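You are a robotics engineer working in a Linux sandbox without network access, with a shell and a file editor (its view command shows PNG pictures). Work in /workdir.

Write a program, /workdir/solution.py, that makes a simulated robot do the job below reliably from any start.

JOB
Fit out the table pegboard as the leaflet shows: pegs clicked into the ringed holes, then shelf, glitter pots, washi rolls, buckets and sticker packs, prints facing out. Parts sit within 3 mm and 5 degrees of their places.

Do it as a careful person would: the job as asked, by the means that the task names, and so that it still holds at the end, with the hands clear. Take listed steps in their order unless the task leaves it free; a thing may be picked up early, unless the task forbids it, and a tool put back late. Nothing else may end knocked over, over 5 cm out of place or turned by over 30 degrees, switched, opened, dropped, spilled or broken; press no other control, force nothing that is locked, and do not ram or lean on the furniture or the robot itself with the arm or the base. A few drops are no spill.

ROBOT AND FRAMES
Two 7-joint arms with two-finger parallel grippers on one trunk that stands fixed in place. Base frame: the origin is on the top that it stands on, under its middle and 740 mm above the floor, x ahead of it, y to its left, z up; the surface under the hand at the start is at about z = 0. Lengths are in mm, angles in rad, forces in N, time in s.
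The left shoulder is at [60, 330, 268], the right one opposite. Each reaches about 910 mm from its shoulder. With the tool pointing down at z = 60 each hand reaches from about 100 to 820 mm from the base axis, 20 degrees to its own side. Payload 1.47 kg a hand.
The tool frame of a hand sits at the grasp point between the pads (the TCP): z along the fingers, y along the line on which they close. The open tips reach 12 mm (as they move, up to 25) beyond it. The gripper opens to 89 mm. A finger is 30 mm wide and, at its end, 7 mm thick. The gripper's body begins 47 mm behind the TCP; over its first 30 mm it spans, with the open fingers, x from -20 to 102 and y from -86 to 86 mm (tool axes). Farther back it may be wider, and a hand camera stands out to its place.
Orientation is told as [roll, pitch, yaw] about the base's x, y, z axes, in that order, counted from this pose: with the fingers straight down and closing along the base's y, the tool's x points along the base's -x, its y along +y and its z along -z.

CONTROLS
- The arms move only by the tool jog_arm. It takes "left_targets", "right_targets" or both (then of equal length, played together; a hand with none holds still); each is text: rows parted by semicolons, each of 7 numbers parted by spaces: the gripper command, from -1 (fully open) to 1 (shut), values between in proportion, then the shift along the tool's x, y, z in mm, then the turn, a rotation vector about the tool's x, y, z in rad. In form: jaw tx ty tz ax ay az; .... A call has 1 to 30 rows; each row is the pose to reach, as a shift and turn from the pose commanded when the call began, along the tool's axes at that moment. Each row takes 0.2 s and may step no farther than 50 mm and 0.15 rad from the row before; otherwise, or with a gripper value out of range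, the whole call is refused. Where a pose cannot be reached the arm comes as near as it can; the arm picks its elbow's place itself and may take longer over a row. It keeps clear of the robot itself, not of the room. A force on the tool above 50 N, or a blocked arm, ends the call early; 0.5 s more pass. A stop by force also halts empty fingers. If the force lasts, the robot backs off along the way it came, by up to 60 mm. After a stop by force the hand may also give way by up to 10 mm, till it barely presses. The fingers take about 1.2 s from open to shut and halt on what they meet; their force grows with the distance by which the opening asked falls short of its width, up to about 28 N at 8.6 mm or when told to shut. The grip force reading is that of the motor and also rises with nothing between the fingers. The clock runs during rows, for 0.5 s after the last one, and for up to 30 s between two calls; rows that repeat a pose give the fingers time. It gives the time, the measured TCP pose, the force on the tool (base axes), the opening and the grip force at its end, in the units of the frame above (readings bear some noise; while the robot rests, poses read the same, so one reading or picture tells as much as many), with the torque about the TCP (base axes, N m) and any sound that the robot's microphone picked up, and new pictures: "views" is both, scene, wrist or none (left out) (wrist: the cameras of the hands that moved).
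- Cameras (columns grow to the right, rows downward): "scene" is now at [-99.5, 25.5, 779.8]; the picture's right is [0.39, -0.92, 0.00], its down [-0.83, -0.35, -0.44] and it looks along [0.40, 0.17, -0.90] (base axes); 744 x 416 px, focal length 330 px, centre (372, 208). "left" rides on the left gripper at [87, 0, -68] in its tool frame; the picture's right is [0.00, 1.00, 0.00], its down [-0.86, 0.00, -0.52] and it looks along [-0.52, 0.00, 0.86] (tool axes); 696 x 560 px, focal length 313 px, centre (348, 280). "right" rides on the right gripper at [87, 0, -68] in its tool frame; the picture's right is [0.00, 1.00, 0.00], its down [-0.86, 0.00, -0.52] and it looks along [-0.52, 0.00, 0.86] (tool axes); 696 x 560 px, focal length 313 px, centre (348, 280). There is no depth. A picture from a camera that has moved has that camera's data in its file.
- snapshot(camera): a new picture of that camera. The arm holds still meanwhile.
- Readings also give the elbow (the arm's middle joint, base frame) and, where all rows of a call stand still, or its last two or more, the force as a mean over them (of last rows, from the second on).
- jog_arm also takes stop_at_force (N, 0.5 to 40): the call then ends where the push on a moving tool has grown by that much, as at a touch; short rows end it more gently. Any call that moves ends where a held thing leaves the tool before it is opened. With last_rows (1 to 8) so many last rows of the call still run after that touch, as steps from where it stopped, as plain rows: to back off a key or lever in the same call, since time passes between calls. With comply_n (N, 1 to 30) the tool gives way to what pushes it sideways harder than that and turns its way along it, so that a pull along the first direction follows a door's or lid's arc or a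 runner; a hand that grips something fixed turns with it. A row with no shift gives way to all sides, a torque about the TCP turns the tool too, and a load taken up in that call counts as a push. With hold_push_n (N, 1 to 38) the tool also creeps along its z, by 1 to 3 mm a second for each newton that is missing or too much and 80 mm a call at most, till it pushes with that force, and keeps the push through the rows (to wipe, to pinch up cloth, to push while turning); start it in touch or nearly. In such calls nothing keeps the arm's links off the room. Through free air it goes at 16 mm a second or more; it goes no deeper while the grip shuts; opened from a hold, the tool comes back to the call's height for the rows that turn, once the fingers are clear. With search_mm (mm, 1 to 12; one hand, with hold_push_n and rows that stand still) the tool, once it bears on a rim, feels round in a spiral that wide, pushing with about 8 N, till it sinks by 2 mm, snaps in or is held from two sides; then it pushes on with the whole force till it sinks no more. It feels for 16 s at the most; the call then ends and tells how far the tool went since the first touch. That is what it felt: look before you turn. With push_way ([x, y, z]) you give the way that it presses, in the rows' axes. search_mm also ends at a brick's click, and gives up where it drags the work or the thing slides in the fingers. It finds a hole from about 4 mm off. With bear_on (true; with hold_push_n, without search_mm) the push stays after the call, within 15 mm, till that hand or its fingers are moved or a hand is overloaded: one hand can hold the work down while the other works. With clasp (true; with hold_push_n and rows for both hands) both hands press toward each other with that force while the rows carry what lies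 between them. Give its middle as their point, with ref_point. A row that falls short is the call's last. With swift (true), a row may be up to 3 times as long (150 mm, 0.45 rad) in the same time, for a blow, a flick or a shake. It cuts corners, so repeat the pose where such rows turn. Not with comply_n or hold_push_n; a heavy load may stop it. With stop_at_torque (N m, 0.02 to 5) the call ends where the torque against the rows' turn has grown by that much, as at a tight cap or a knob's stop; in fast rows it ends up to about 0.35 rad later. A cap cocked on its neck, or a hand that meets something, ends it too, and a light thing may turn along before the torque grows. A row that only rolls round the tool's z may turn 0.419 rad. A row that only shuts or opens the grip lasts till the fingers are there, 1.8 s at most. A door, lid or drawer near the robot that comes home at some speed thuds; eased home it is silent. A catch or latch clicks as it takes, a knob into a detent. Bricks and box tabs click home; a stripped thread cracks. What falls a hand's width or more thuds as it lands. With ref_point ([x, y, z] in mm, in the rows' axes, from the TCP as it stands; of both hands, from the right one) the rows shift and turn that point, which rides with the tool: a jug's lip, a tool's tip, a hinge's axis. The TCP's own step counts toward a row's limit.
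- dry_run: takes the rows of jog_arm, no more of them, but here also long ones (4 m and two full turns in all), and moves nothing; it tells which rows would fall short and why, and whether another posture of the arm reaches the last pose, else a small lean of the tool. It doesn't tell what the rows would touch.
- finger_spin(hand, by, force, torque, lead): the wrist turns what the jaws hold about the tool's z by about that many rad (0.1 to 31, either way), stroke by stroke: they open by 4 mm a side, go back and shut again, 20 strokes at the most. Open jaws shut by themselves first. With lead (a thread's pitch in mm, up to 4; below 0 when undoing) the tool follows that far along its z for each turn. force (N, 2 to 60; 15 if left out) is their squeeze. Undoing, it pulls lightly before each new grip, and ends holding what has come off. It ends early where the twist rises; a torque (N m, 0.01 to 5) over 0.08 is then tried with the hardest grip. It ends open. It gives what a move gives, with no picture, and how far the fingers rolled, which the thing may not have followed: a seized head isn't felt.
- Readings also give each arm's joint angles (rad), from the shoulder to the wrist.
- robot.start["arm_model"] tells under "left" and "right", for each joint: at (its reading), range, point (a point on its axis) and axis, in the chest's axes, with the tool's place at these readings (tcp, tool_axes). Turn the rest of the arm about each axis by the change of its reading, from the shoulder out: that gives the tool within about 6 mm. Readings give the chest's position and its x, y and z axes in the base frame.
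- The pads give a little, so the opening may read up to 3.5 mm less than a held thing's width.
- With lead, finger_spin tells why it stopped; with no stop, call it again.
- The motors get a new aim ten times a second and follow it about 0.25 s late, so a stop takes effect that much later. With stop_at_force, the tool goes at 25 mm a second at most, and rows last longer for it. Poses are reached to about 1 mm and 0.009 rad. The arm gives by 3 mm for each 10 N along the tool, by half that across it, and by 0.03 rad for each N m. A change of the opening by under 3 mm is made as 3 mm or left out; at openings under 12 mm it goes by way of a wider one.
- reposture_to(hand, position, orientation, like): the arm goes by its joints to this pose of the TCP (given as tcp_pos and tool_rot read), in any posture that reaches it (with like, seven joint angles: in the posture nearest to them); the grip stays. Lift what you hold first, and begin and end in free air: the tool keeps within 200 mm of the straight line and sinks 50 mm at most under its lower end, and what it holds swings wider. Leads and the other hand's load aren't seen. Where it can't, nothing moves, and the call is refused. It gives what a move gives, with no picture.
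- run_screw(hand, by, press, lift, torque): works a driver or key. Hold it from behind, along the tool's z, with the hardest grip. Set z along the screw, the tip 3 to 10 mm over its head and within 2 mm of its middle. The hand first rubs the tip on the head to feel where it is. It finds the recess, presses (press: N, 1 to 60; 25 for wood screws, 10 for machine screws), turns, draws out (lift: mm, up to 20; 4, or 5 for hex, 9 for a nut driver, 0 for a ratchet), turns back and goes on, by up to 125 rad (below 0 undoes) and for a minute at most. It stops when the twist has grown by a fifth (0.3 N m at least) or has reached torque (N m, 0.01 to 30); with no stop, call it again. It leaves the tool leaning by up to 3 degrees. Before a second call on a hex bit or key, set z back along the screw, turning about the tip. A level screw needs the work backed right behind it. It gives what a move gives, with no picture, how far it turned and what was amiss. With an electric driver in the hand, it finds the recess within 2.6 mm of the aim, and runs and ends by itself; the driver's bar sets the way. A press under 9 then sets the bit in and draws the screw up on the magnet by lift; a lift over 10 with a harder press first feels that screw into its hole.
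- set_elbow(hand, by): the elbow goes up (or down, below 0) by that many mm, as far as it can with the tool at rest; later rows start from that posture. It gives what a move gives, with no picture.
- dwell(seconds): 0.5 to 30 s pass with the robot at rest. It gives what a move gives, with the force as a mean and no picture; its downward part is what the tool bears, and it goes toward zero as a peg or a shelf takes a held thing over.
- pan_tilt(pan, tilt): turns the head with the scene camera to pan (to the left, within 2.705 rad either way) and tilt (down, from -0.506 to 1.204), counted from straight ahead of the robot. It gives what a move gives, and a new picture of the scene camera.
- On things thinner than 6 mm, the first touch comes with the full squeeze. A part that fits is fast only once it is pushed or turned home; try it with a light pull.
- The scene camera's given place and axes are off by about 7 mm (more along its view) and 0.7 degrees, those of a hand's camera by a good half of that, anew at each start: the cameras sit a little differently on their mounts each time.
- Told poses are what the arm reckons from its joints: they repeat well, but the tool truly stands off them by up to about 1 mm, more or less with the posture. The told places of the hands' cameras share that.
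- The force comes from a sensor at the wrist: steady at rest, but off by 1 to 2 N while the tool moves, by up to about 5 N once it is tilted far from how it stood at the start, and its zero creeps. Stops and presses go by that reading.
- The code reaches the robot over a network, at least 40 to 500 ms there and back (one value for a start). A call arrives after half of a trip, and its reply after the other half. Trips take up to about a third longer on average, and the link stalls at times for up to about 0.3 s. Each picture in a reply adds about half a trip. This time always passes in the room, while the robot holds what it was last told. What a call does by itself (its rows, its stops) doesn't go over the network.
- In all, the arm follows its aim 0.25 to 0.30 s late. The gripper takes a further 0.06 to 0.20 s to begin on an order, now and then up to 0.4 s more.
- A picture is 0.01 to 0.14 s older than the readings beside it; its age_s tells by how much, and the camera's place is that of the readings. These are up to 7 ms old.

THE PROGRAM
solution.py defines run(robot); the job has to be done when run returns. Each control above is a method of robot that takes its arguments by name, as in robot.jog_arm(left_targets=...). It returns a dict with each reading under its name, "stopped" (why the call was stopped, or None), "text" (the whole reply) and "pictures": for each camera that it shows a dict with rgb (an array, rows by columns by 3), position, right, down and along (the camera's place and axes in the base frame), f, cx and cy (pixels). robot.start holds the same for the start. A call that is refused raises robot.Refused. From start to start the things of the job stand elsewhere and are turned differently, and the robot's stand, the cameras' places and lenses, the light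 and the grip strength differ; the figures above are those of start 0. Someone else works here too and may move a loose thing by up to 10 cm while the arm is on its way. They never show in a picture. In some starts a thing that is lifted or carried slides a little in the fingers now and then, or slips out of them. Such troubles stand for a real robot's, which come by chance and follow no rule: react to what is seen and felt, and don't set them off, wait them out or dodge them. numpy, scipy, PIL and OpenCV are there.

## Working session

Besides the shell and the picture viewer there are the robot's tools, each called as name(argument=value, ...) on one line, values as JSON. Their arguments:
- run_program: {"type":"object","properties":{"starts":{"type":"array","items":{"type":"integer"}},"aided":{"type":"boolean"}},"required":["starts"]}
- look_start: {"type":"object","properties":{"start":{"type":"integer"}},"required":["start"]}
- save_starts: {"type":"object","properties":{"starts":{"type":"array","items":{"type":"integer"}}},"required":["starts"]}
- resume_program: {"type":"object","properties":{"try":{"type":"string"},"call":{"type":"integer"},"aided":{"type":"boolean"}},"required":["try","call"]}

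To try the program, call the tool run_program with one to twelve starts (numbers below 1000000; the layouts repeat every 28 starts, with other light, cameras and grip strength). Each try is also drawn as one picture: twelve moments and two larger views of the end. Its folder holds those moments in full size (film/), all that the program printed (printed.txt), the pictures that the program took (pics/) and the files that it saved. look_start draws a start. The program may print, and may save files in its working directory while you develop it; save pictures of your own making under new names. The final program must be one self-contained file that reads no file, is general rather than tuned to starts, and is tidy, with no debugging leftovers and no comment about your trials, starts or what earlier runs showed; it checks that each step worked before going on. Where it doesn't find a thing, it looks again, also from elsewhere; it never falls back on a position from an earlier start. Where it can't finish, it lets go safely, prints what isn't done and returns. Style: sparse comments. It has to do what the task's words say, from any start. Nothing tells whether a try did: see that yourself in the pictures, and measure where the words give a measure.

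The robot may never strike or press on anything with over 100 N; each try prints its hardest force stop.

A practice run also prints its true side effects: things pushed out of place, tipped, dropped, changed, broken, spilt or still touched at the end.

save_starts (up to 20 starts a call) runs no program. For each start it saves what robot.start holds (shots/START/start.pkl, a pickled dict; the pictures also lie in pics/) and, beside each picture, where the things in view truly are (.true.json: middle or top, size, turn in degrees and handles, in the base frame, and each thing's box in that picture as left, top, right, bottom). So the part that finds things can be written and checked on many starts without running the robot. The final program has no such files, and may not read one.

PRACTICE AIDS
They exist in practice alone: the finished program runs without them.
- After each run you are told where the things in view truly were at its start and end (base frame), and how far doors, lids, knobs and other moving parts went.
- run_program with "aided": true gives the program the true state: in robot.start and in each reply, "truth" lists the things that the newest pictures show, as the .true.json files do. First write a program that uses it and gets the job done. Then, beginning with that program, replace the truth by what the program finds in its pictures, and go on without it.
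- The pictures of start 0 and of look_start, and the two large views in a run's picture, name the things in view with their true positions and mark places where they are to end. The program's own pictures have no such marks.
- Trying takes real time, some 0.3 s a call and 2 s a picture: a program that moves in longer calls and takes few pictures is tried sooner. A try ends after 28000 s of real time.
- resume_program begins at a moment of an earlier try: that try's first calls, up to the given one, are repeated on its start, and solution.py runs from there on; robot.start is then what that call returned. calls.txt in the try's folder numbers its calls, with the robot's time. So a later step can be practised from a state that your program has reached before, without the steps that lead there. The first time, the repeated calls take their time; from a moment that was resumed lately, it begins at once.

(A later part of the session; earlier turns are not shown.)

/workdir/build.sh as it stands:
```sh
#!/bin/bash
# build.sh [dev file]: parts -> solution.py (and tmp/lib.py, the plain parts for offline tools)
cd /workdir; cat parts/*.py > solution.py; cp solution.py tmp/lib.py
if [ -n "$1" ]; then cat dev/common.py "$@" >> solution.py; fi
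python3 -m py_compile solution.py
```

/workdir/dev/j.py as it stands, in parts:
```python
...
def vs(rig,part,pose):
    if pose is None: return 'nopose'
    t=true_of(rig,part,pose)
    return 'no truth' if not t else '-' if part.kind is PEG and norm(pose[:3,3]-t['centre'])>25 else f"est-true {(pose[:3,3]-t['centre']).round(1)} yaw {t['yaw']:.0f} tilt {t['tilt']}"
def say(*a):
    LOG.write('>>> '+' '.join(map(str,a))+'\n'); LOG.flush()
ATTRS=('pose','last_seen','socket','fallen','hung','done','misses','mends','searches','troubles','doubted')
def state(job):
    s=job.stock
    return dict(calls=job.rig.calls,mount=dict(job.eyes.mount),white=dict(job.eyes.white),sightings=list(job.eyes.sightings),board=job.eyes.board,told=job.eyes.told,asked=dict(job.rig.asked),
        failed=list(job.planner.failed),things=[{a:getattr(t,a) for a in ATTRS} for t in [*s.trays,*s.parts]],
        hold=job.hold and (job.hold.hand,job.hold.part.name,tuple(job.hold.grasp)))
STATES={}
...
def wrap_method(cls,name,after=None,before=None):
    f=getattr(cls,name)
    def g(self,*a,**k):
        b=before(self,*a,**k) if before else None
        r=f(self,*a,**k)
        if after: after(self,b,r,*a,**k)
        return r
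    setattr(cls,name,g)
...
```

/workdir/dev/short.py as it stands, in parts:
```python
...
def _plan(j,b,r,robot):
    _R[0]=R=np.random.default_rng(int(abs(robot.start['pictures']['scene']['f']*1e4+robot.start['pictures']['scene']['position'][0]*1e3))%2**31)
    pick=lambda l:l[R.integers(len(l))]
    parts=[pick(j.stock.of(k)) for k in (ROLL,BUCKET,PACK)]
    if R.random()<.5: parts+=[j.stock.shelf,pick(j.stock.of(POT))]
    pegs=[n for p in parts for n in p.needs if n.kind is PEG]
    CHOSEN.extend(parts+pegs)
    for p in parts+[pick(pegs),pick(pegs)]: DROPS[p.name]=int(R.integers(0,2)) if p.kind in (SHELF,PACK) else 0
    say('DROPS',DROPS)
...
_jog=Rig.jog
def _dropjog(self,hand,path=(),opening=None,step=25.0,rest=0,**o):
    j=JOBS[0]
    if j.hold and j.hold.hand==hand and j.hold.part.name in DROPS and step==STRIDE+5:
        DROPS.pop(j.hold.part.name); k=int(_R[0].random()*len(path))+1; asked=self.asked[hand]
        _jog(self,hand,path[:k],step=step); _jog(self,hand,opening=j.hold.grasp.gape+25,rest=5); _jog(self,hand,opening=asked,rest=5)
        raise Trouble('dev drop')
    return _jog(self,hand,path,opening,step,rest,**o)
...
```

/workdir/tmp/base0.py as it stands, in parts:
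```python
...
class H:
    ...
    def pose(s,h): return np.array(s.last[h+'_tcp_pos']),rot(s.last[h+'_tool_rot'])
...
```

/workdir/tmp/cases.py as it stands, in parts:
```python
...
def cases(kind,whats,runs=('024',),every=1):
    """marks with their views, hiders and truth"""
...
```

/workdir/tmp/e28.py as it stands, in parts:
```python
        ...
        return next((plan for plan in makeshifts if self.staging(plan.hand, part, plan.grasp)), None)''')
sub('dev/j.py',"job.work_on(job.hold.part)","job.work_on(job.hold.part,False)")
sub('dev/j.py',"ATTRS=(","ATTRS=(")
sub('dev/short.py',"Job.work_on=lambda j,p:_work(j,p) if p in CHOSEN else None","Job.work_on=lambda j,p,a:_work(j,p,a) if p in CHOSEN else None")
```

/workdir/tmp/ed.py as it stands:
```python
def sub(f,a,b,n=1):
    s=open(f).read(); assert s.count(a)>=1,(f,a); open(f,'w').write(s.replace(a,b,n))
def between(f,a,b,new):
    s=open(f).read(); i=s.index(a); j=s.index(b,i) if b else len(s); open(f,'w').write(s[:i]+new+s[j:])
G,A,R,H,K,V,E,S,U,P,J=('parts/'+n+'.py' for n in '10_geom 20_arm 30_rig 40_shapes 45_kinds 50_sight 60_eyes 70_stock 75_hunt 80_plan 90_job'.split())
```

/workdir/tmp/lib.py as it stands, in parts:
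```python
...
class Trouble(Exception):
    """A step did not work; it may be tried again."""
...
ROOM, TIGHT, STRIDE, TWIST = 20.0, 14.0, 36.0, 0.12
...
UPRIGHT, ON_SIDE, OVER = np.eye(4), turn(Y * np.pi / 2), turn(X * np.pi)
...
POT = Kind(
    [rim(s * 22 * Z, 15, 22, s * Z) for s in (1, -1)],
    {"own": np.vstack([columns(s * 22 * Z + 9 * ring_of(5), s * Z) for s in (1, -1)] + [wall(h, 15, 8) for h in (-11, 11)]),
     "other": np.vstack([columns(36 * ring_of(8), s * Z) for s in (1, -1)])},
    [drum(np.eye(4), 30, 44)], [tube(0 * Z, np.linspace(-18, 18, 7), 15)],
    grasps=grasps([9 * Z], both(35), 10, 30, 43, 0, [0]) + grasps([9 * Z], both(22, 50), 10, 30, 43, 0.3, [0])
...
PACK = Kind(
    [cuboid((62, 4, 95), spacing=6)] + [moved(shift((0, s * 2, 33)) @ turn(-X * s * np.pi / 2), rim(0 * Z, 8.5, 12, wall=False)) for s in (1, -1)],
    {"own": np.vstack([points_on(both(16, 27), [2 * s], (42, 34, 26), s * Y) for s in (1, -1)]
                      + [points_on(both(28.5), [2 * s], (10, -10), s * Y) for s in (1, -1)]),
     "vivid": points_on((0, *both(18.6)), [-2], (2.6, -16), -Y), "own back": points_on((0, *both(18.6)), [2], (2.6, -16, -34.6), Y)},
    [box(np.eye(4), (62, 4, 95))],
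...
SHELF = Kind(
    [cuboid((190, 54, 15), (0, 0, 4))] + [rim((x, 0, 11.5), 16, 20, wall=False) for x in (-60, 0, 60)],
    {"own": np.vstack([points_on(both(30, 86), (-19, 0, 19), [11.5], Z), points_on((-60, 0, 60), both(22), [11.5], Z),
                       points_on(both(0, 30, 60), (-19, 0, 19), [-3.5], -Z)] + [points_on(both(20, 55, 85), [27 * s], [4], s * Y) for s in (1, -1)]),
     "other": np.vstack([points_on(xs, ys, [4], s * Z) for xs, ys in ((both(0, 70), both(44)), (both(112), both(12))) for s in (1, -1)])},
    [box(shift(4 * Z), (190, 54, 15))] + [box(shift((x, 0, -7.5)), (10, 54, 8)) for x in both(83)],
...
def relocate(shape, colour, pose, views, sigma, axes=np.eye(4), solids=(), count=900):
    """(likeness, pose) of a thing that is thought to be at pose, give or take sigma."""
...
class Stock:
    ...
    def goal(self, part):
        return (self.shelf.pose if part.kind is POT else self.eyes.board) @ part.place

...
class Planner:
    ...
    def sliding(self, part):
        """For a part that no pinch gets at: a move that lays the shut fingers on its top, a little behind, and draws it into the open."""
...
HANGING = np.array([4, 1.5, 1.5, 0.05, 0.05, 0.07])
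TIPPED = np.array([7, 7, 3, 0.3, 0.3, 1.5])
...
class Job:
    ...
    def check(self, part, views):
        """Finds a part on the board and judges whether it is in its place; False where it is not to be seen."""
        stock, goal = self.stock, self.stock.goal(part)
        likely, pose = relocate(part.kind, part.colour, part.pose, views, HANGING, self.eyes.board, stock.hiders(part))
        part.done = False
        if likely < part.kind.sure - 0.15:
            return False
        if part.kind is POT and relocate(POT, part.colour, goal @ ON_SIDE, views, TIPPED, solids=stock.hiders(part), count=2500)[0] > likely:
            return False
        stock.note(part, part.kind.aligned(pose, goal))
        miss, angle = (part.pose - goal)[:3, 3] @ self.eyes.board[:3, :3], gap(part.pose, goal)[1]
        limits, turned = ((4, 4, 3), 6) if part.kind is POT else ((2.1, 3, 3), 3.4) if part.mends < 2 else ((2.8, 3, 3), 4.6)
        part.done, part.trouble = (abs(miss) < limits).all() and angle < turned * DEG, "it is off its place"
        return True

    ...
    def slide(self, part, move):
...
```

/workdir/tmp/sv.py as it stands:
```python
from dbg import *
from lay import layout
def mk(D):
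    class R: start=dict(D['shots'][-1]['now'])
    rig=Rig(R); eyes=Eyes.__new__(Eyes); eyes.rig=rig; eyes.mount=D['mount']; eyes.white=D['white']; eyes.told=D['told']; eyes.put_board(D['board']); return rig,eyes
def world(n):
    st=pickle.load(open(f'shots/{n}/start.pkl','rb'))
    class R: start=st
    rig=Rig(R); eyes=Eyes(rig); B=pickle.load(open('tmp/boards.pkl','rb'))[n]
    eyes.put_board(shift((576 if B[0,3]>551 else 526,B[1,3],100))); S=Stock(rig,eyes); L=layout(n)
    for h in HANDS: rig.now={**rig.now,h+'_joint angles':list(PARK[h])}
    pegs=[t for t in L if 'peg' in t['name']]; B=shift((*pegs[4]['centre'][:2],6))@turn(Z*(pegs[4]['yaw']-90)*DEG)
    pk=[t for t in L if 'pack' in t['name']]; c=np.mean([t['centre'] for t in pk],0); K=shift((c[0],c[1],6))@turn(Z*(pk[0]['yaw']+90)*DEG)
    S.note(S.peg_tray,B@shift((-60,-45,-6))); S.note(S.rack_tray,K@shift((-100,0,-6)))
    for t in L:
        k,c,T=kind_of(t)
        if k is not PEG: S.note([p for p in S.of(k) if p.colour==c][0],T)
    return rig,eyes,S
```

```bash
cd /workdir && export OMP_NUM_THREADS=1 && cat tmp/dbg.py | head -40; cat tmp/cases.py; ls runs | tr '\n' ' '
```

```text
import os,sys,json,pickle,time; sys.path.insert(0,'.'); sys.path.insert(0,'tmp')
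from lib import *
from PIL import Image
np.set_printoptions(suppress=True,precision=2,linewidth=170)
def body_of(now):
    class R: start=now
    r=Rig(R); return np.vstack([r.body(h) for h in HANDS])
def draw(view,items,mask=True,sc=1):
    im=cv2.resize(view.rgb.copy(),None,fx=sc,fy=sc,interpolation=cv2.INTER_CUBIC)
    if mask:
        m=cv2.resize((view.body_depth<9000).astype(np.uint8),None,fx=CELL*sc,fy=CELL*sc,interpolation=cv2.INTER_NEAREST)
        cv2.drawContours(im,cv2.findContours(m,cv2.RETR_LIST,cv2.CHAIN_APPROX_NONE)[0],-1,(0,160,255),1)
    for shape,T,*c in items:
        _,_,uv,n,seen=(v[0] for v in view.trace(shape,(inv(view.pose)@T)[None]))
        for p in uv[seen]: cv2.circle(im,tuple(((p*sc-.5)*16).astype(int).tolist()),14,c[0] if c else (255,0,255),-1,cv2.LINE_AA,4)
    return im
def sheet(ims,cols,out='tmp/m0.png',sc=1):
    h=max(i.shape[0] for i in ims);w=max(i.shape[1] for i in ims);M=np.zeros((h*-(-len(ims)//cols),w*cols,3),np.uint8)
    for k,i in enumerate(ims): M[h*(k//cols):h*(k//cols)+i.shape[0],w*(k%cols):w*(k%cols)+i.shape[1]]=i
    Image.fromarray(cv2.resize(M,None,fx=sc,fy=sc,interpolation=cv2.INTER_AREA)).save(out)
def load_run(d):
    D=pickle.load(open(d+'/shots.pkl','rb'))
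    import glob; fs=sorted(glob.glob(d+'/pics/*.png'),key=lambda f:int(os.path.basename(f).split('_')[0]))[2:]
    def view(i):
        s=D['shots'][i];T=s['told']
        p=dict(position=T[:3,3],along=T[:3,2],right=T[:3,0],f=s['f'],cx=s['centre'][0],cy=s['centre'][1],rgb=cv2.imdecode(s['jpg'],1) if 'jpg' in s else np.array(Image.open(fs[i]).convert('RGB')))
        return View(p,s['camera'],D['mount'][s['camera']],D['white'][s['camera']],body_of(s['now']))
    D['view']=view;return D
def kind_of(t):
    n=t['name']
    k=PEG if 'peg' in n else POT if 'glitter' in n else ROLL if 'roll' in n else BUCKET if 'bucket' in n else PACK if 'pack' in n else SHELF
    c={'beech':'wood','pot':'wood','star':'black','dot':'white'}.get(n.split()[0],n.split()[0])
    T=shift(np.array(t['centre'],float)-(0,0,.5 if k in(PEG,ROLL) else 0))@turn(Z*t['yaw']*DEG)
    if k is PACK: T=T@turn(-X*t['tilt']*DEG)
    return k,c,T
from dbg import *
import glob
KEY={PEG:'peg',POT:'%s glitter',ROLL:'%s dotted',BUCKET:'%s mini',SHELF:'shelf'}
def cases(kind,whats,runs=('024',),every=1):
    """marks with their views, hiders and truth"""
    count=0; P={t.name:t for t in leaflet()}
    for d in sorted(sum([glob.glob(f'runs/{r}_start*') for r in runs],[])):
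        if not os.path.exists(d+'/shots.pkl'): continue
        D=load_run(d); names=['peg tray','rack tray']+list(P)
        for i,s in enumerate(D['shots']):
            for m in s.get('marks',[]):
                if m['name'] in P and P[m['name']].kind is kind and m['what'] in whats and i==m['views'][0]:
                    p=P[m['name']]; key=p.name.split()[0]+' sticker' if kind is PACK else KEY[kind].replace('%s',p.colour)
                    ts=[t for j in m['views'][-1:] for t in D['shots'][j]['truth'] if key in t['name']]
                    if not ts: continue
                    t=min(ts,key=lambda t:norm(m['pose'][:3,3]-t['centre']))
                    count+=1
                    if count%every: continue
                    views=[D['view'](j) for j in m['views']]
                    for v,T in zip(views,m['poses']): v.pose=T
                    st=D['states'][max(c for c in D['states'] if c<=s['call'])]
                    hiders=[x for n,th in zip(names[2:],st['things'][2:]) if n!=p.name and th['pose'] is not None for x in P[n].kind.at(th['pose'])]
                    yield (dict(m,run=d[5:],vs=views,truth=t,colour=p.colour,hiders=hiders,board=st['board'],i=i,part=p,state=st,now=s['now']))
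002_start1 004_start0 005_start0 006_start0 007_start0 008_start0 009_start0 010_start0 011_start0 012_start19 012_start2 013_start0 013_start17 013_start19 013_start21 013_start24 013_start4 014_start19 015_start19 016_start0 017_start0 018_start0 019_start0 020_start0 021_start0 022_start0 022_start2 022_start8 023_start30 023_start33 023_start37 023_start38 023_start39 023_start43 023_start44 023_start46 024_start56 024_start60 024_start63 024_start68 024_start69 024_start75 025_start100 025_start85 025_start86 025_start87 025_start89 025_start90 025_start92 025_start93 025_start94 025_start95 025_start98 025_start99 026_start113 026_start115 026_start118 026_start119 026_start121 026_start123 026_start124 026_start126 026_start128 026_start133 
```

```bash
cd /workdir && export OMP_NUM_THREADS=1 && cat > tmp/tp.py <<'E'
from cases import *
for c in cases(POT,('check',),('024','026')):
    st=c['state']; shelf=st['things'][2+9]['pose']; goal=shelf@c['part'].place
    t0=time.time()
    l,p=relocate(POT,c['colour'],goal,c['vs'],HANGING,c['board'],c['hiders'])
    l2,p2=relocate(POT,c['colour'],goal@ON_SIDE,c['vs'],TIPPED,solids=c['hiders'],count=2500)
    print(c['run'],c['i'],c['name'],len(c['vs']),f'up {l:.2f} tipped {l2:.2f} true tilt',c['truth']['tilt'],(np.array(c['truth']['centre'])-goal[:3,3]).round(1),f'{time.time()-t0:.1f}s',flush=True)
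E
timeout 560 python3 tmp/tp.py
```

```text
024_start56 49 gold pot 2 up 0.60 tipped 0.40 true tilt 1 [-0.3  0.2 -0.7] 0.4s
024_start56 55 pink pot 2 up 0.77 tipped 0.46 true tilt 1 [-0.6  0.2 -0.7] 0.4s
024_start56 61 blue pot 2 up 0.73 tipped 0.52 true tilt 1 [-2.1  0.8 -0.4] 0.4s
024_start56 63 blue pot 2 up 0.74 tipped 0.52 true tilt 1 [-1.5  0.9 -0. ] 0.4s
024_start56 67 blue pot 2 up 0.73 tipped 0.55 true tilt 1 [-0.5 -0.1 -0. ] 0.4s
024_start56 143 gold pot 2 up 0.61 tipped 0.52 true tilt 1 [ 1.1 -1.1  0.3] 0.4s
024_start56 143 pink pot 2 up 0.63 tipped 0.50 true tilt 1 [ 0.2 -0.1  0.4] 0.4s
024_start56 143 blue pot 2 up 0.64 tipped 0.54 true tilt 1 [ 0.4 -0.1  0.5] 0.4s
024_start60 57 gold pot 2 up 0.62 tipped 0.43 true tilt 1 [-0.1 -0.8 -0.8] 0.4s
024_start60 63 pink pot 2 up 0.71 tipped 0.50 true tilt 1 [-1.9 -0.8 -0.5] 0.4s
024_start60 65 pink pot 2 up 0.68 tipped 0.48 true tilt 1 [-1.3 -1.1 -0.2] 0.4s
024_start60 69 pink pot 2 up 0.71 tipped 0.50 true tilt 2 [ 0.7 -0.1 -0.2] 0.4s
024_start60 75 blue pot 2 up 0.73 tipped 0.52 true tilt 2 [-0.4 -0.  -0.3] 0.4s
024_start60 77 blue pot 2 up 0.69 tipped 0.49 true tilt 2 [-1.  -1.  -0.2] 0.4s
024_start60 142 gold pot 2 up 0.43 tipped 0.44 true tilt 2 [ 0.8 -1.   0.3] 0.4s
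024_start60 142 pink pot 2 up 0.61 tipped 0.51 true tilt 2 [-0.6 -1.   0. ] 0.4s
024_start60 142 blue pot 2 up 0.62 tipped 0.51 true tilt 2 [-1.  -1.  -0.2] 0.4s
024_start60 146 gold pot 2 up 0.61 tipped 0.42 true tilt 2 [ 1.  -1.4  0.3] 0.4s
024_start63 47 gold pot 2 up 0.72 tipped 0.45 true tilt 1 [-1.1  0.4 -0.2] 0.4s
024_start63 53 pink pot 2 up 0.76 tipped 0.46 true tilt 1 [-0.   0.4 -0.4] 0.4s
024_start63 63 blue pot 2 up 0.74 tipped 0.53 true tilt 2 [ 0.5  1.3 -0.8] 0.4s
024_start63 113 gold pot 2 up 0.64 tipped 0.51 true tilt 2 [-0.5  0.6  0.1] 0.4s
024_start63 113 pink pot 2 up 0.68 tipped 0.54 true tilt 2 [-0.1  1.6 -0.4] 0.4s
024_start63 113 blue pot 2 up 0.71 tipped 0.51 true tilt 2 [ 0.4  1.6 -0.8] 0.4s
024_start68 41 gold pot 2 up 0.60 tipped 0.45 true tilt 1 [-1.2  0.2 -0.6] 0.4s
024_start68 47 pink pot 2 up 0.75 tipped 0.52 true tilt 1 [-1.7  1.2 -0.7] 0.4s
024_start68 55 blue pot 2 up 0.72 tipped 0.53 true tilt 1 [-2.4  0.8 -0.6] 0.4s
024_start68 57 blue pot 2 up 0.70 tipped 0.49 true tilt 1 [-2.4  1.  -0.3] 0.4s
024_start68 61 blue pot 2 up 0.28 tipped 0.83 true tilt 72 [-7.4  4.  -2.3] 0.4s
024_start68 63 blue pot 2 up 0.35 tipped 0.78 true tilt 72 [-5.9  3.6 -1.7] 0.4s
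024_start68 187 gold pot 2 up 0.55 tipped 0.44 true tilt 2 [0.6 0.6 0.1] 0.3s
024_start68 187 pink pot 2 up 0.61 tipped 0.49 true tilt 2 [-0.6  0.6  0.2] 0.4s
024_start75 52 gold pot 2 up 0.75 tipped 0.48 true tilt 2 [-0.5  1.4 -1.1] 0.4s
024_start75 58 pink pot 2 up 0.78 tipped 0.55 true tilt 2 [-2.   1.3 -0.9] 0.4s
024_start75 64 blue pot 2 up 0.80 tipped 0.55 true tilt 1 [ 0.5 -1.4 -0.5] 0.4s
024_start75 139 gold pot 2 up 0.57 tipped 0.46 true tilt 1 [ 0.7  0.3 -0.4] 0.4s
024_start75 139 pink pot 2 up 0.63 tipped 0.48 true tilt 1 [-0.4  1.3 -0.3] 0.4s
024_start75 139 blue pot 2 up 0.68 tipped 0.53 true tilt 1 [ 0.6 -0.7 -0.2] 0.4s
026_start113 58 pink pot 2 up 0.80 tipped 0.56 true tilt 2 [-0.9  0.6 -0.1] 0.4s
026_start113 108 pink pot 2 up 0.60 tipped 0.40 true tilt 2 [-0.9  0.5  0. ] 0.4s
026_start115 141 pink pot 2 up 0.41 tipped 0.63 true tilt 110 [ 6.6  6.1 -1.1] 0.4s
026_start115 143 pink pot 2 up 0.50 tipped 0.70 true tilt 110 [ 6.9  6.1 -1. ] 0.4s
026_start115 163 pink pot 2 up 0.28 tipped 0.63 true tilt 110 [ 6.9  6.1 -1. ] 0.4s
026_start115 209 pink pot 2 up 0.53 tipped 0.63 true tilt 110 [ 7.4  6.3 -0.4] 0.4s
026_start118 118 pink pot 2 up 0.64 tipped 0.49 true tilt 178 [ 1.   1.2 -0.2] 0.5s
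026_start118 193 pink pot 2 up 0.60 tipped 0.44 true tilt 178 [1.5 1.2 0.1] 0.4s
026_start126 88 gold pot 2 up 0.75 tipped 0.45 true tilt 2 [-0.  -1.4 -1.5] 0.4s
026_start126 146 gold pot 2 up 0.60 tipped 0.41 true tilt 2 [ 0.7 -1.7 -1.4] 0.4s
026_start133 115 blue pot 2 up 0.67 tipped 0.50 true tilt 178 [-3.   1.8 -1.8] 0.4s
026_start133 169 blue pot 2 up 0.63 tipped 0.49 true tilt 178 [-3.   1.  -1.8] 0.4s
```

```bash
cd /workdir && export OMP_NUM_THREADS=1 && python3 - <<'E'
import sys; sys.path.insert(0,'tmp')
from ed import *
sub(J,"count=2500)[0] > likely:","count=2500)[0] > likely + 0.04:")
sub('dev/j.py',"'searches','troubles'","'searches','slides','troubles'")
open('dev/j.py','a').write('''
wrap_method(Job,'slide',before=lambda j,p,m:(say(f"slide {p.name} t{j.rig.now['time']:.0f} #{j.rig.calls} {m.hand} cost {m.cost:.1f} from",p.pose[:3,3].round(),'by',(m.path[2]-m.path[1])[:3,3].round(),'tool z',m.path[1][:3,2].round(2),vs(j.rig,p,p.pose))))
''')
E
./build.sh dev/j.py && (timeout 500 python3 tmp/mock.py 3 'peg 1,peg 6,peg 7,shelf,gold,black roll,teal bucket,star' 2>&1 | tail -20; grep '>>>' tmp/mock/log.txt | cut -c1-150 | grep -v 'measure\|confirm\|check' | tail -60)
```

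```text
Not done: pink pot (what it rests on is not in place).
Not done: blue pot (what it rests on is not in place).
Not done: pink roll (what it rests on is not in place).
Not done: teal roll (what it rests on is not in place).
Not done: red bucket (what it rests on is not in place).
Not done: dot pack (what it rests on is not in place).
>>>  place t18 #10 cost 2.3
>>>   slid v1r True L0.19 arm [0. 0. 0.] no truth
>>>   seat 1 [-21.  -0.   0.] [0 0 0]
>>> pick peg 6 t49 #27 left cost 3.4 g2
>>>    search [226. 582.] v4l 0.40 [258. 665.  58.] no truth
>>>    search [ 90. 558.] v4l 0.48 [158. 525.  34.] no truth
>>>    search [290. 406.] v4l 0.42 [309. 415.  81.] no truth
>>>    search [242. 570.] v4l 0.39 [257. 596.  13.] no truth
>>>    search [430. 538.] v4l 0.38 [436. 533.  18.] no truth
>>>    search [130. 234.] v4l 0.26 [142. 279.  15.] no truth
>>>  place t76 #38 cost 2.6
>>>   slid v5l False L0.21 arm [0. 0. 0.] no truth
>>>   seat 1 [-20.9  -0.   -0. ] [0 0 0]
>>> pick peg 7 t102 #51 left cost 3.7 g2
>>>  place t122 #62 cost 1.5
>>>   slid v7l False L0.21 arm [0. 0. 0.] no truth
>>>   !trouble the hole was not found back_out
>>>  place t156 #79 cost 0.3
>>>   seat 1 [-21.  -0.   0.] [0 0 0]
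>>> pick shelf t186 #93 right cost 4.0 g5
>>>    search [234. 406.] v12r,13r 0.40 [216. 379.  38.] no truth
>>>    search [162. 386.] v12r,13r 0.38 [146. 366.  52.] no truth
>>>    search [502. 474.] v12r,13r 0.31 [575. 426.  32.] no truth
>>>  hand_over t223 #112 cost 6.5
>>>  place t242 #124 cost 3.4
>>> mend shelf t287 #147 right cost 1.7 g35
>>> pick gold pot t332 #178 left cost 2.9 g2
>>>    search [ 322. -130.] v26l,27l 0.40 [ 305. -109.   30.] no truth
>>>    search [270.  58.] v26l,27l 0.55 [225.  44.  16.] no truth
>>>    search [262. 202.] v26l,27l 0.38 [242. 220.  18.] no truth
>>>  place t367 #196 cost 1.5
>>>   peck 1 [  0.  -0. -10.] [0 0 0]
>>> mend gold pot t402 #216 left cost 1.3 g2
>>>   peck 1 [  0.1   0.  -10. ] [0 0 0]
>>> pick black roll t453 #248 left cost 8.1 g3
>>>    search [  74. -102.] v38l,39l 0.44 [ 86. -98.  19.] no truth
>>>    search [ 166. -178.] v38l,39l 0.31 [ 181. -176.   17.] no truth
>>>    search [  2. -58.] v38l,39l 0.45 [ 13. -32.  16.] no truth
>>>  place t488 #265 cost 5.4
>>> mend black roll t524 #287 right cost 2.8 g4
>>> pick teal bucket t583 #320 right cost 2.7 g15
>>>    search [ 438. -274.] v50r,51r 0.46 [ 496. -227.   38.] no truth
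>>>    search [ 138. -202.] v50r,51r 0.34 [ 157. -162.   39.] no truth
>>>    search [ 338. -166.] v50r,51r 0.48 [ 319. -194.   58.] no truth
>>>    search [ 338. -278.] v50r,51r 0.35 [ 327. -238.   41.] no truth
>>>    search [ 190. -302.] v50r,51r 0.43 [ 142. -318.   50.] no truth
>>>    search [ 406. -182.] v50r,51r 0.48 [ 455. -169.   66.] no truth
>>>  place t609 #335 cost 0.5
>>>   !trouble no place to look from look
>>> mend teal bucket t645 #355 right cost 0.8 g15
>>>   !trouble no place to look from look
>>>   !trouble no place to look from look
>>> pick star pack t701 #388 right cost 3.3 g4
>>>    search [ 470. -158.] v62r,63r 0.58 [ 538. -138.   44.] no truth
>>>    search [526.  18.] v62r,63r 0.62 [524.  -7.  39.] no truth
>>>    search [ 402. -166.] v62r,63r 0.56 [356. -72.  36.] no truth
>>>  place t724 #402 cost 1.9
>>> mend star pack t748 #420 right cost 1.5 g0
>>> inspect t787 #451
>>> END 831.0000000000008 cpu 107 rss 289 board [576. 130. 100.] ['pink pot', 'blue pot', 'pink roll', 'teal roll', 'red bucket', 'dot pack']
```

```bash
cd /workdir && cat tmp/dr.py; for d in runs/023* runs/024* runs/025* runs/026*; do grep -H 'left the tool' $d/log.txt | sed -E 's/.*(runs\/[0-9]+_start[0-9]+)\/log.txt:(#[0-9]+).* t=([0-9.]+).*\] ([lr]:\[[^]]*\]).*/\1 \2 t\3 \4/' | cut -c1-120; done | head -70
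```

```text
# dr.py RUN: one line per drop: where, natural?, found where, picks and troubles till the next part
import sys,glob,re
for d in sorted(glob.glob(f'runs/{sys.argv[1]}_start*')):
    A=open(d+'/log.txt').read().split('\n'); L=[re.sub(r'\s+',' ',l[4:]).replace('[ ','[').strip() for l in A if l.startswith('>>>')]
    for i,l in enumerate(L):
        m=re.search(r'DROP (.*) #(\d+) at \[(.*)\] hung (\w+)',l)
        if not m: continue
        nat='dev' if any('dev drop' in k for k in L[i-3:i]) else 'NAT'
        ev=[]
        for k in L[i+1:]:
            if k.startswith(('DROP','END','inspect')) or re.match(r'(pick|mend|press) ',k) and m[1] not in k: break
            if k.startswith('verify True'): ev.append('@'+','.join(str(round(float(x))) for x in k[13:-1].split()[:3]))
            elif k.startswith('verify F'): ev.append('x')
            elif k.startswith('pick'): ev.append(k.split()[-1])
            elif k.startswith('mend'): ev.append('mend')
            elif k.startswith('hand_over'): ev.append('H')
            elif k.startswith('set_down'): ev.append('S')
            elif k.startswith('place'): ev.append('P')
            elif k.startswith('!trouble'): ev.append('!'+k.split()[-1])
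            elif k.startswith('check '+m[1]) and 'done True' in k or k.startswith('seat 1'): ev.append('OK')
        print(d[-3:],nat,m[1],m[3].replace('.',''),'hung' if m[4]=='True' else '',' '.join(ev)[:130])
runs/023_start33 #272 t558.4 l:[252.3, 295.0, 179.8]
runs/023_start33/log.txt:>>> TROUBLE shelf the left arm did not get through (stopped in row 14 (left hand): the held thi
runs/023_start33/log.txt:stopped in row 14 (left hand): the held thing left the tool; the commanded pose is now the meas
runs/024_start60 #288 t675.7 l:[319.2, 28.0, 208.3]
runs/024_start60/log.txt:>>>   !trouble the left arm did not get through (stopped in row 6 (left hand): the held thing l
runs/024_start60/log.txt:>>>   !trouble the left arm did not get through (stopped in row 6 (left hand): the held thing l
runs/024_start69 #193 t445.3 l:[526.2, 596.6, 378.4]
runs/024_start69/log.txt:>>>   !trouble the left arm did not get through (stopped in row 17 (left hand): the held thing 
runs/024_start69/log.txt:>>>   !trouble the left arm did not get through (stopped in row 17 (left hand): the held thing 
runs/025_start100 #115 t250.5 l:[464.6, 234.0, 110.6]
runs/025_start100/log.txt:>>>   !trouble the left arm did not get through (stopped in row 4 (left hand): the held thing 
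runs/025_start100/log.txt:>>>   !trouble the left arm did not get through (stopped in row 4 (left hand): the held thing 
runs/025_start87 #197 t458.9 r:[402.1, 320.9, 162.4]
runs/025_start87/log.txt:>>>   !trouble the right arm did not get through (stopped in row 7 (right hand): the held thing
runs/025_start87/log.txt:>>>   !trouble the right arm did not get through (stopped in row 7 (right hand): the held thing
runs/025_start92 #84 t233.8 l:[340.2, 538.3, 160.0]
runs/025_start92/log.txt:>>>   !trouble the left arm did not get through (stopped in row 14 (left hand): the held thing 
runs/025_start92/log.txt:>>>   !trouble the left arm did not get through (stopped in row 14 (left hand): the held thing 
runs/025_start93 #190 t813.7 l:[476.5, 254.7, 113.7]
runs/025_start93/log.txt:>>>   !trouble the left arm did not get through (stopped in row 17 (left hand): the held thing 
runs/025_start93/log.txt:>>>   !trouble the left arm did not get through (stopped in row 17 (left hand): the held thing 
runs/025_start93 #216 t854.3 l:[483.5, 174.7, 173.1]
runs/025_start93/log.txt:>>>   !trouble the left arm did not get through (stopped in row 5 (left hand): the held thing l
runs/025_start93/log.txt:>>>   !trouble the left arm did not get through (stopped in row 5 (left hand): the held thing l
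runs/025_start93 #518 t2085.9 r:[317.5, -96.7, 219.7]
runs/025_start93/log.txt:>>>   !trouble the right arm did not get through (stopped in row 8 (right hand): the held thing
runs/025_start93/log.txt:>>>   !trouble the right arm did not get through (stopped in row 8 (right hand): the held thing
runs/025_start93 #970 t3414.8 r:[399.1, 68.2, 153.1]
runs/025_start93 #1067 t4067.5 l:[456.8, 30.4, 158.5]
runs/025_start93/log.txt:>>>   !trouble stopped in row 3 (left hand): the held thing left the tool; the commanded pose i
runs/025_start94 #62 t191.2 l:[466.2, 374.7, 140.9]
runs/025_start94/log.txt:>>>   !trouble the left arm did not get through (stopped in row 19 (left hand): the held thing 
runs/025_start94/log.txt:>>>   !trouble the left arm did not get through (stopped in row 19 (left hand): the held thing 
runs/025_start94 #714 t2341.9 l:[424.0, 347.3, 228.8]
runs/025_start94/log.txt:>>>   !trouble the left arm did not get through (stopped in row 29 (left hand): the held thing 
runs/025_start94/log.txt:>>>   !trouble the left arm did not get through (stopped in row 29 (left hand): the held thing 
runs/025_start94 #929 t2953.0 l:[442.4, 94.4, 171.5]
runs/025_start94/log.txt:>>>   !trouble the left arm did not get through (stopped in row 9 (left hand): the held thing l
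runs/025_start94/log.txt:>>>   !trouble the left arm did not get through (stopped in row 9 (left hand): the held thing l
runs/025_start95 #752 t1583.3 l:[352.5, -21.4, 96.1]
runs/025_start95/log.txt:>>>   !trouble the left arm did not get through (stopped in row 1 (left hand): the held thing l
runs/025_start95/log.txt:>>>   !trouble the left arm did not get through (stopped in row 1 (left hand): the held thing l
runs/026_start118 #174 t432.4 l:[439.4, 308.1, 195.9]
runs/026_start118/log.txt:>>>   !trouble the left arm did not get through (stopped in row 16 (left hand): the held thing
runs/026_start118/log.txt:>>>   !trouble the left arm did not get through (stopped in row 16 (left hand): the held thing
runs/026_start118 #418 t956.2 l:[370.6, -70.0, 226.5]
runs/026_start118 #507 t1165.1 r:[121.5, 152.6, 94.9]
runs/026_start118/log.txt:>>>   !trouble stopped in row 3 (right hand): the held thing left the tool; the commanded pose
runs/026_start126 #294 t730.9 l:[191.0, 244.8, 55.8]
runs/026_start126/log.txt:>>>   !trouble stopped in row 1 (left hand): the held thing left the tool; the commanded pose 
runs/026_start126 #499 t1230.1 l:[473.3, 235.2, 346.2]
runs/026_start126/log.txt:>>>   !trouble the left arm did not get through (stopped in row 23 (left hand): the held thing
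runs/026_start126/log.txt:>>>   !trouble the left arm did not get through (stopped in row 23 (left hand): the held thing
runs/026_start126 #819 t1969.5 l:[355.7, 137.3, 208.0]
runs/026_start126/log.txt:>>>   !trouble the left arm did not get through (stopped in row 11 (left hand): the held thing
runs/026_start126/log.txt:>>>   !trouble the left arm did not get through (stopped in row 11 (left hand): the held thing
runs/026_start133 #73 t206.0 l:[464.8, -40.2, 220.5]
runs/026_start133/log.txt:>>>   !trouble the left arm did not get through (stopped (left hand): the held thing left the 
runs/026_start133/log.txt:>>>   !trouble the left arm did not get through (stopped (left hand): the held thing left the 
runs/026_start133 #101 t264.9 l:[320.9, -50.4, 156.5]
runs/026_start133/log.txt:>>>   !trouble the left arm did not get through (stopped in row 8 (left hand): the held thing 
runs/026_start133/log.txt:>>>   !trouble the left arm did not get through (stopped in row 8 (left hand): the held thing 
runs/026_start133 #134 t325.4 l:[393.4, -24.0, 126.1]
runs/026_start133/log.txt:>>>   !trouble the left arm did not get through (stopped in row 4 (left hand): the held thing 
runs/026_start133/log.txt:>>>   !trouble the left arm did not get through (stopped in row 4 (left hand): the held thing 
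runs/026_start133 #190 t437.0 l:[448.1, -78.3, 36.2]
runs/026_start133 #510 t1110.9 l:[263.0, 90.4, 134.7]
runs/026_start133/log.txt:>>>   !trouble the left arm did not get through (stopped in row 10 (left hand): the held thing
runs/026_start133/log.txt:>>>   !trouble the left arm did not get through (stopped in row 10 (left hand): the held thing
```

```bash
cd /workdir && export OMP_NUM_THREADS=1 && python3 - <<'E'
import sys; sys.path.insert(0,'tmp')
from ed import *
sub('dev/short.py',"DROPS[p.name]=int(R.integers(0,2)) if p.kind in (SHELF,PACK) else 0","DROPS[p.name]=int(R.random()<.55)")
sub('dev/short.py',"j.hold.part.name in DROPS and step==STRIDE+5:","DROPS.get(j.hold.part.name)==0 and step==STRIDE+5:")
open('dev/short.py','a').write('''
_put=Job.put_on
def _dropput(j,path):
    h=j.hold.hand
    if DROPS.pop(j.hold.part.name,None) is None: return _put(j,path)
    asked=j.rig.asked[h]; _jog(j.rig,h,opening=j.hold.grasp.gape+25,rest=5); _jog(j.rig,h,opening=asked,rest=5)
    raise Trouble('dev drop')
Job.put_on=_dropput
_advance=Job.advance
def _slider(j,p):
    if not j.hold and p.fallen and p.pose is not None and not p.slides and sum(q.slides for q in j.stock.parts)<2:
        m=j.planner.sliding(p)
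        if m:
            STATES[j.rig.calls]=state(j); say('forced'); return j.slide(p,m)
    return _advance(j,p)
Job.advance=_slider
''')
E
./build.sh dev/j.py dev/short.py
```

```text
(no output)
```

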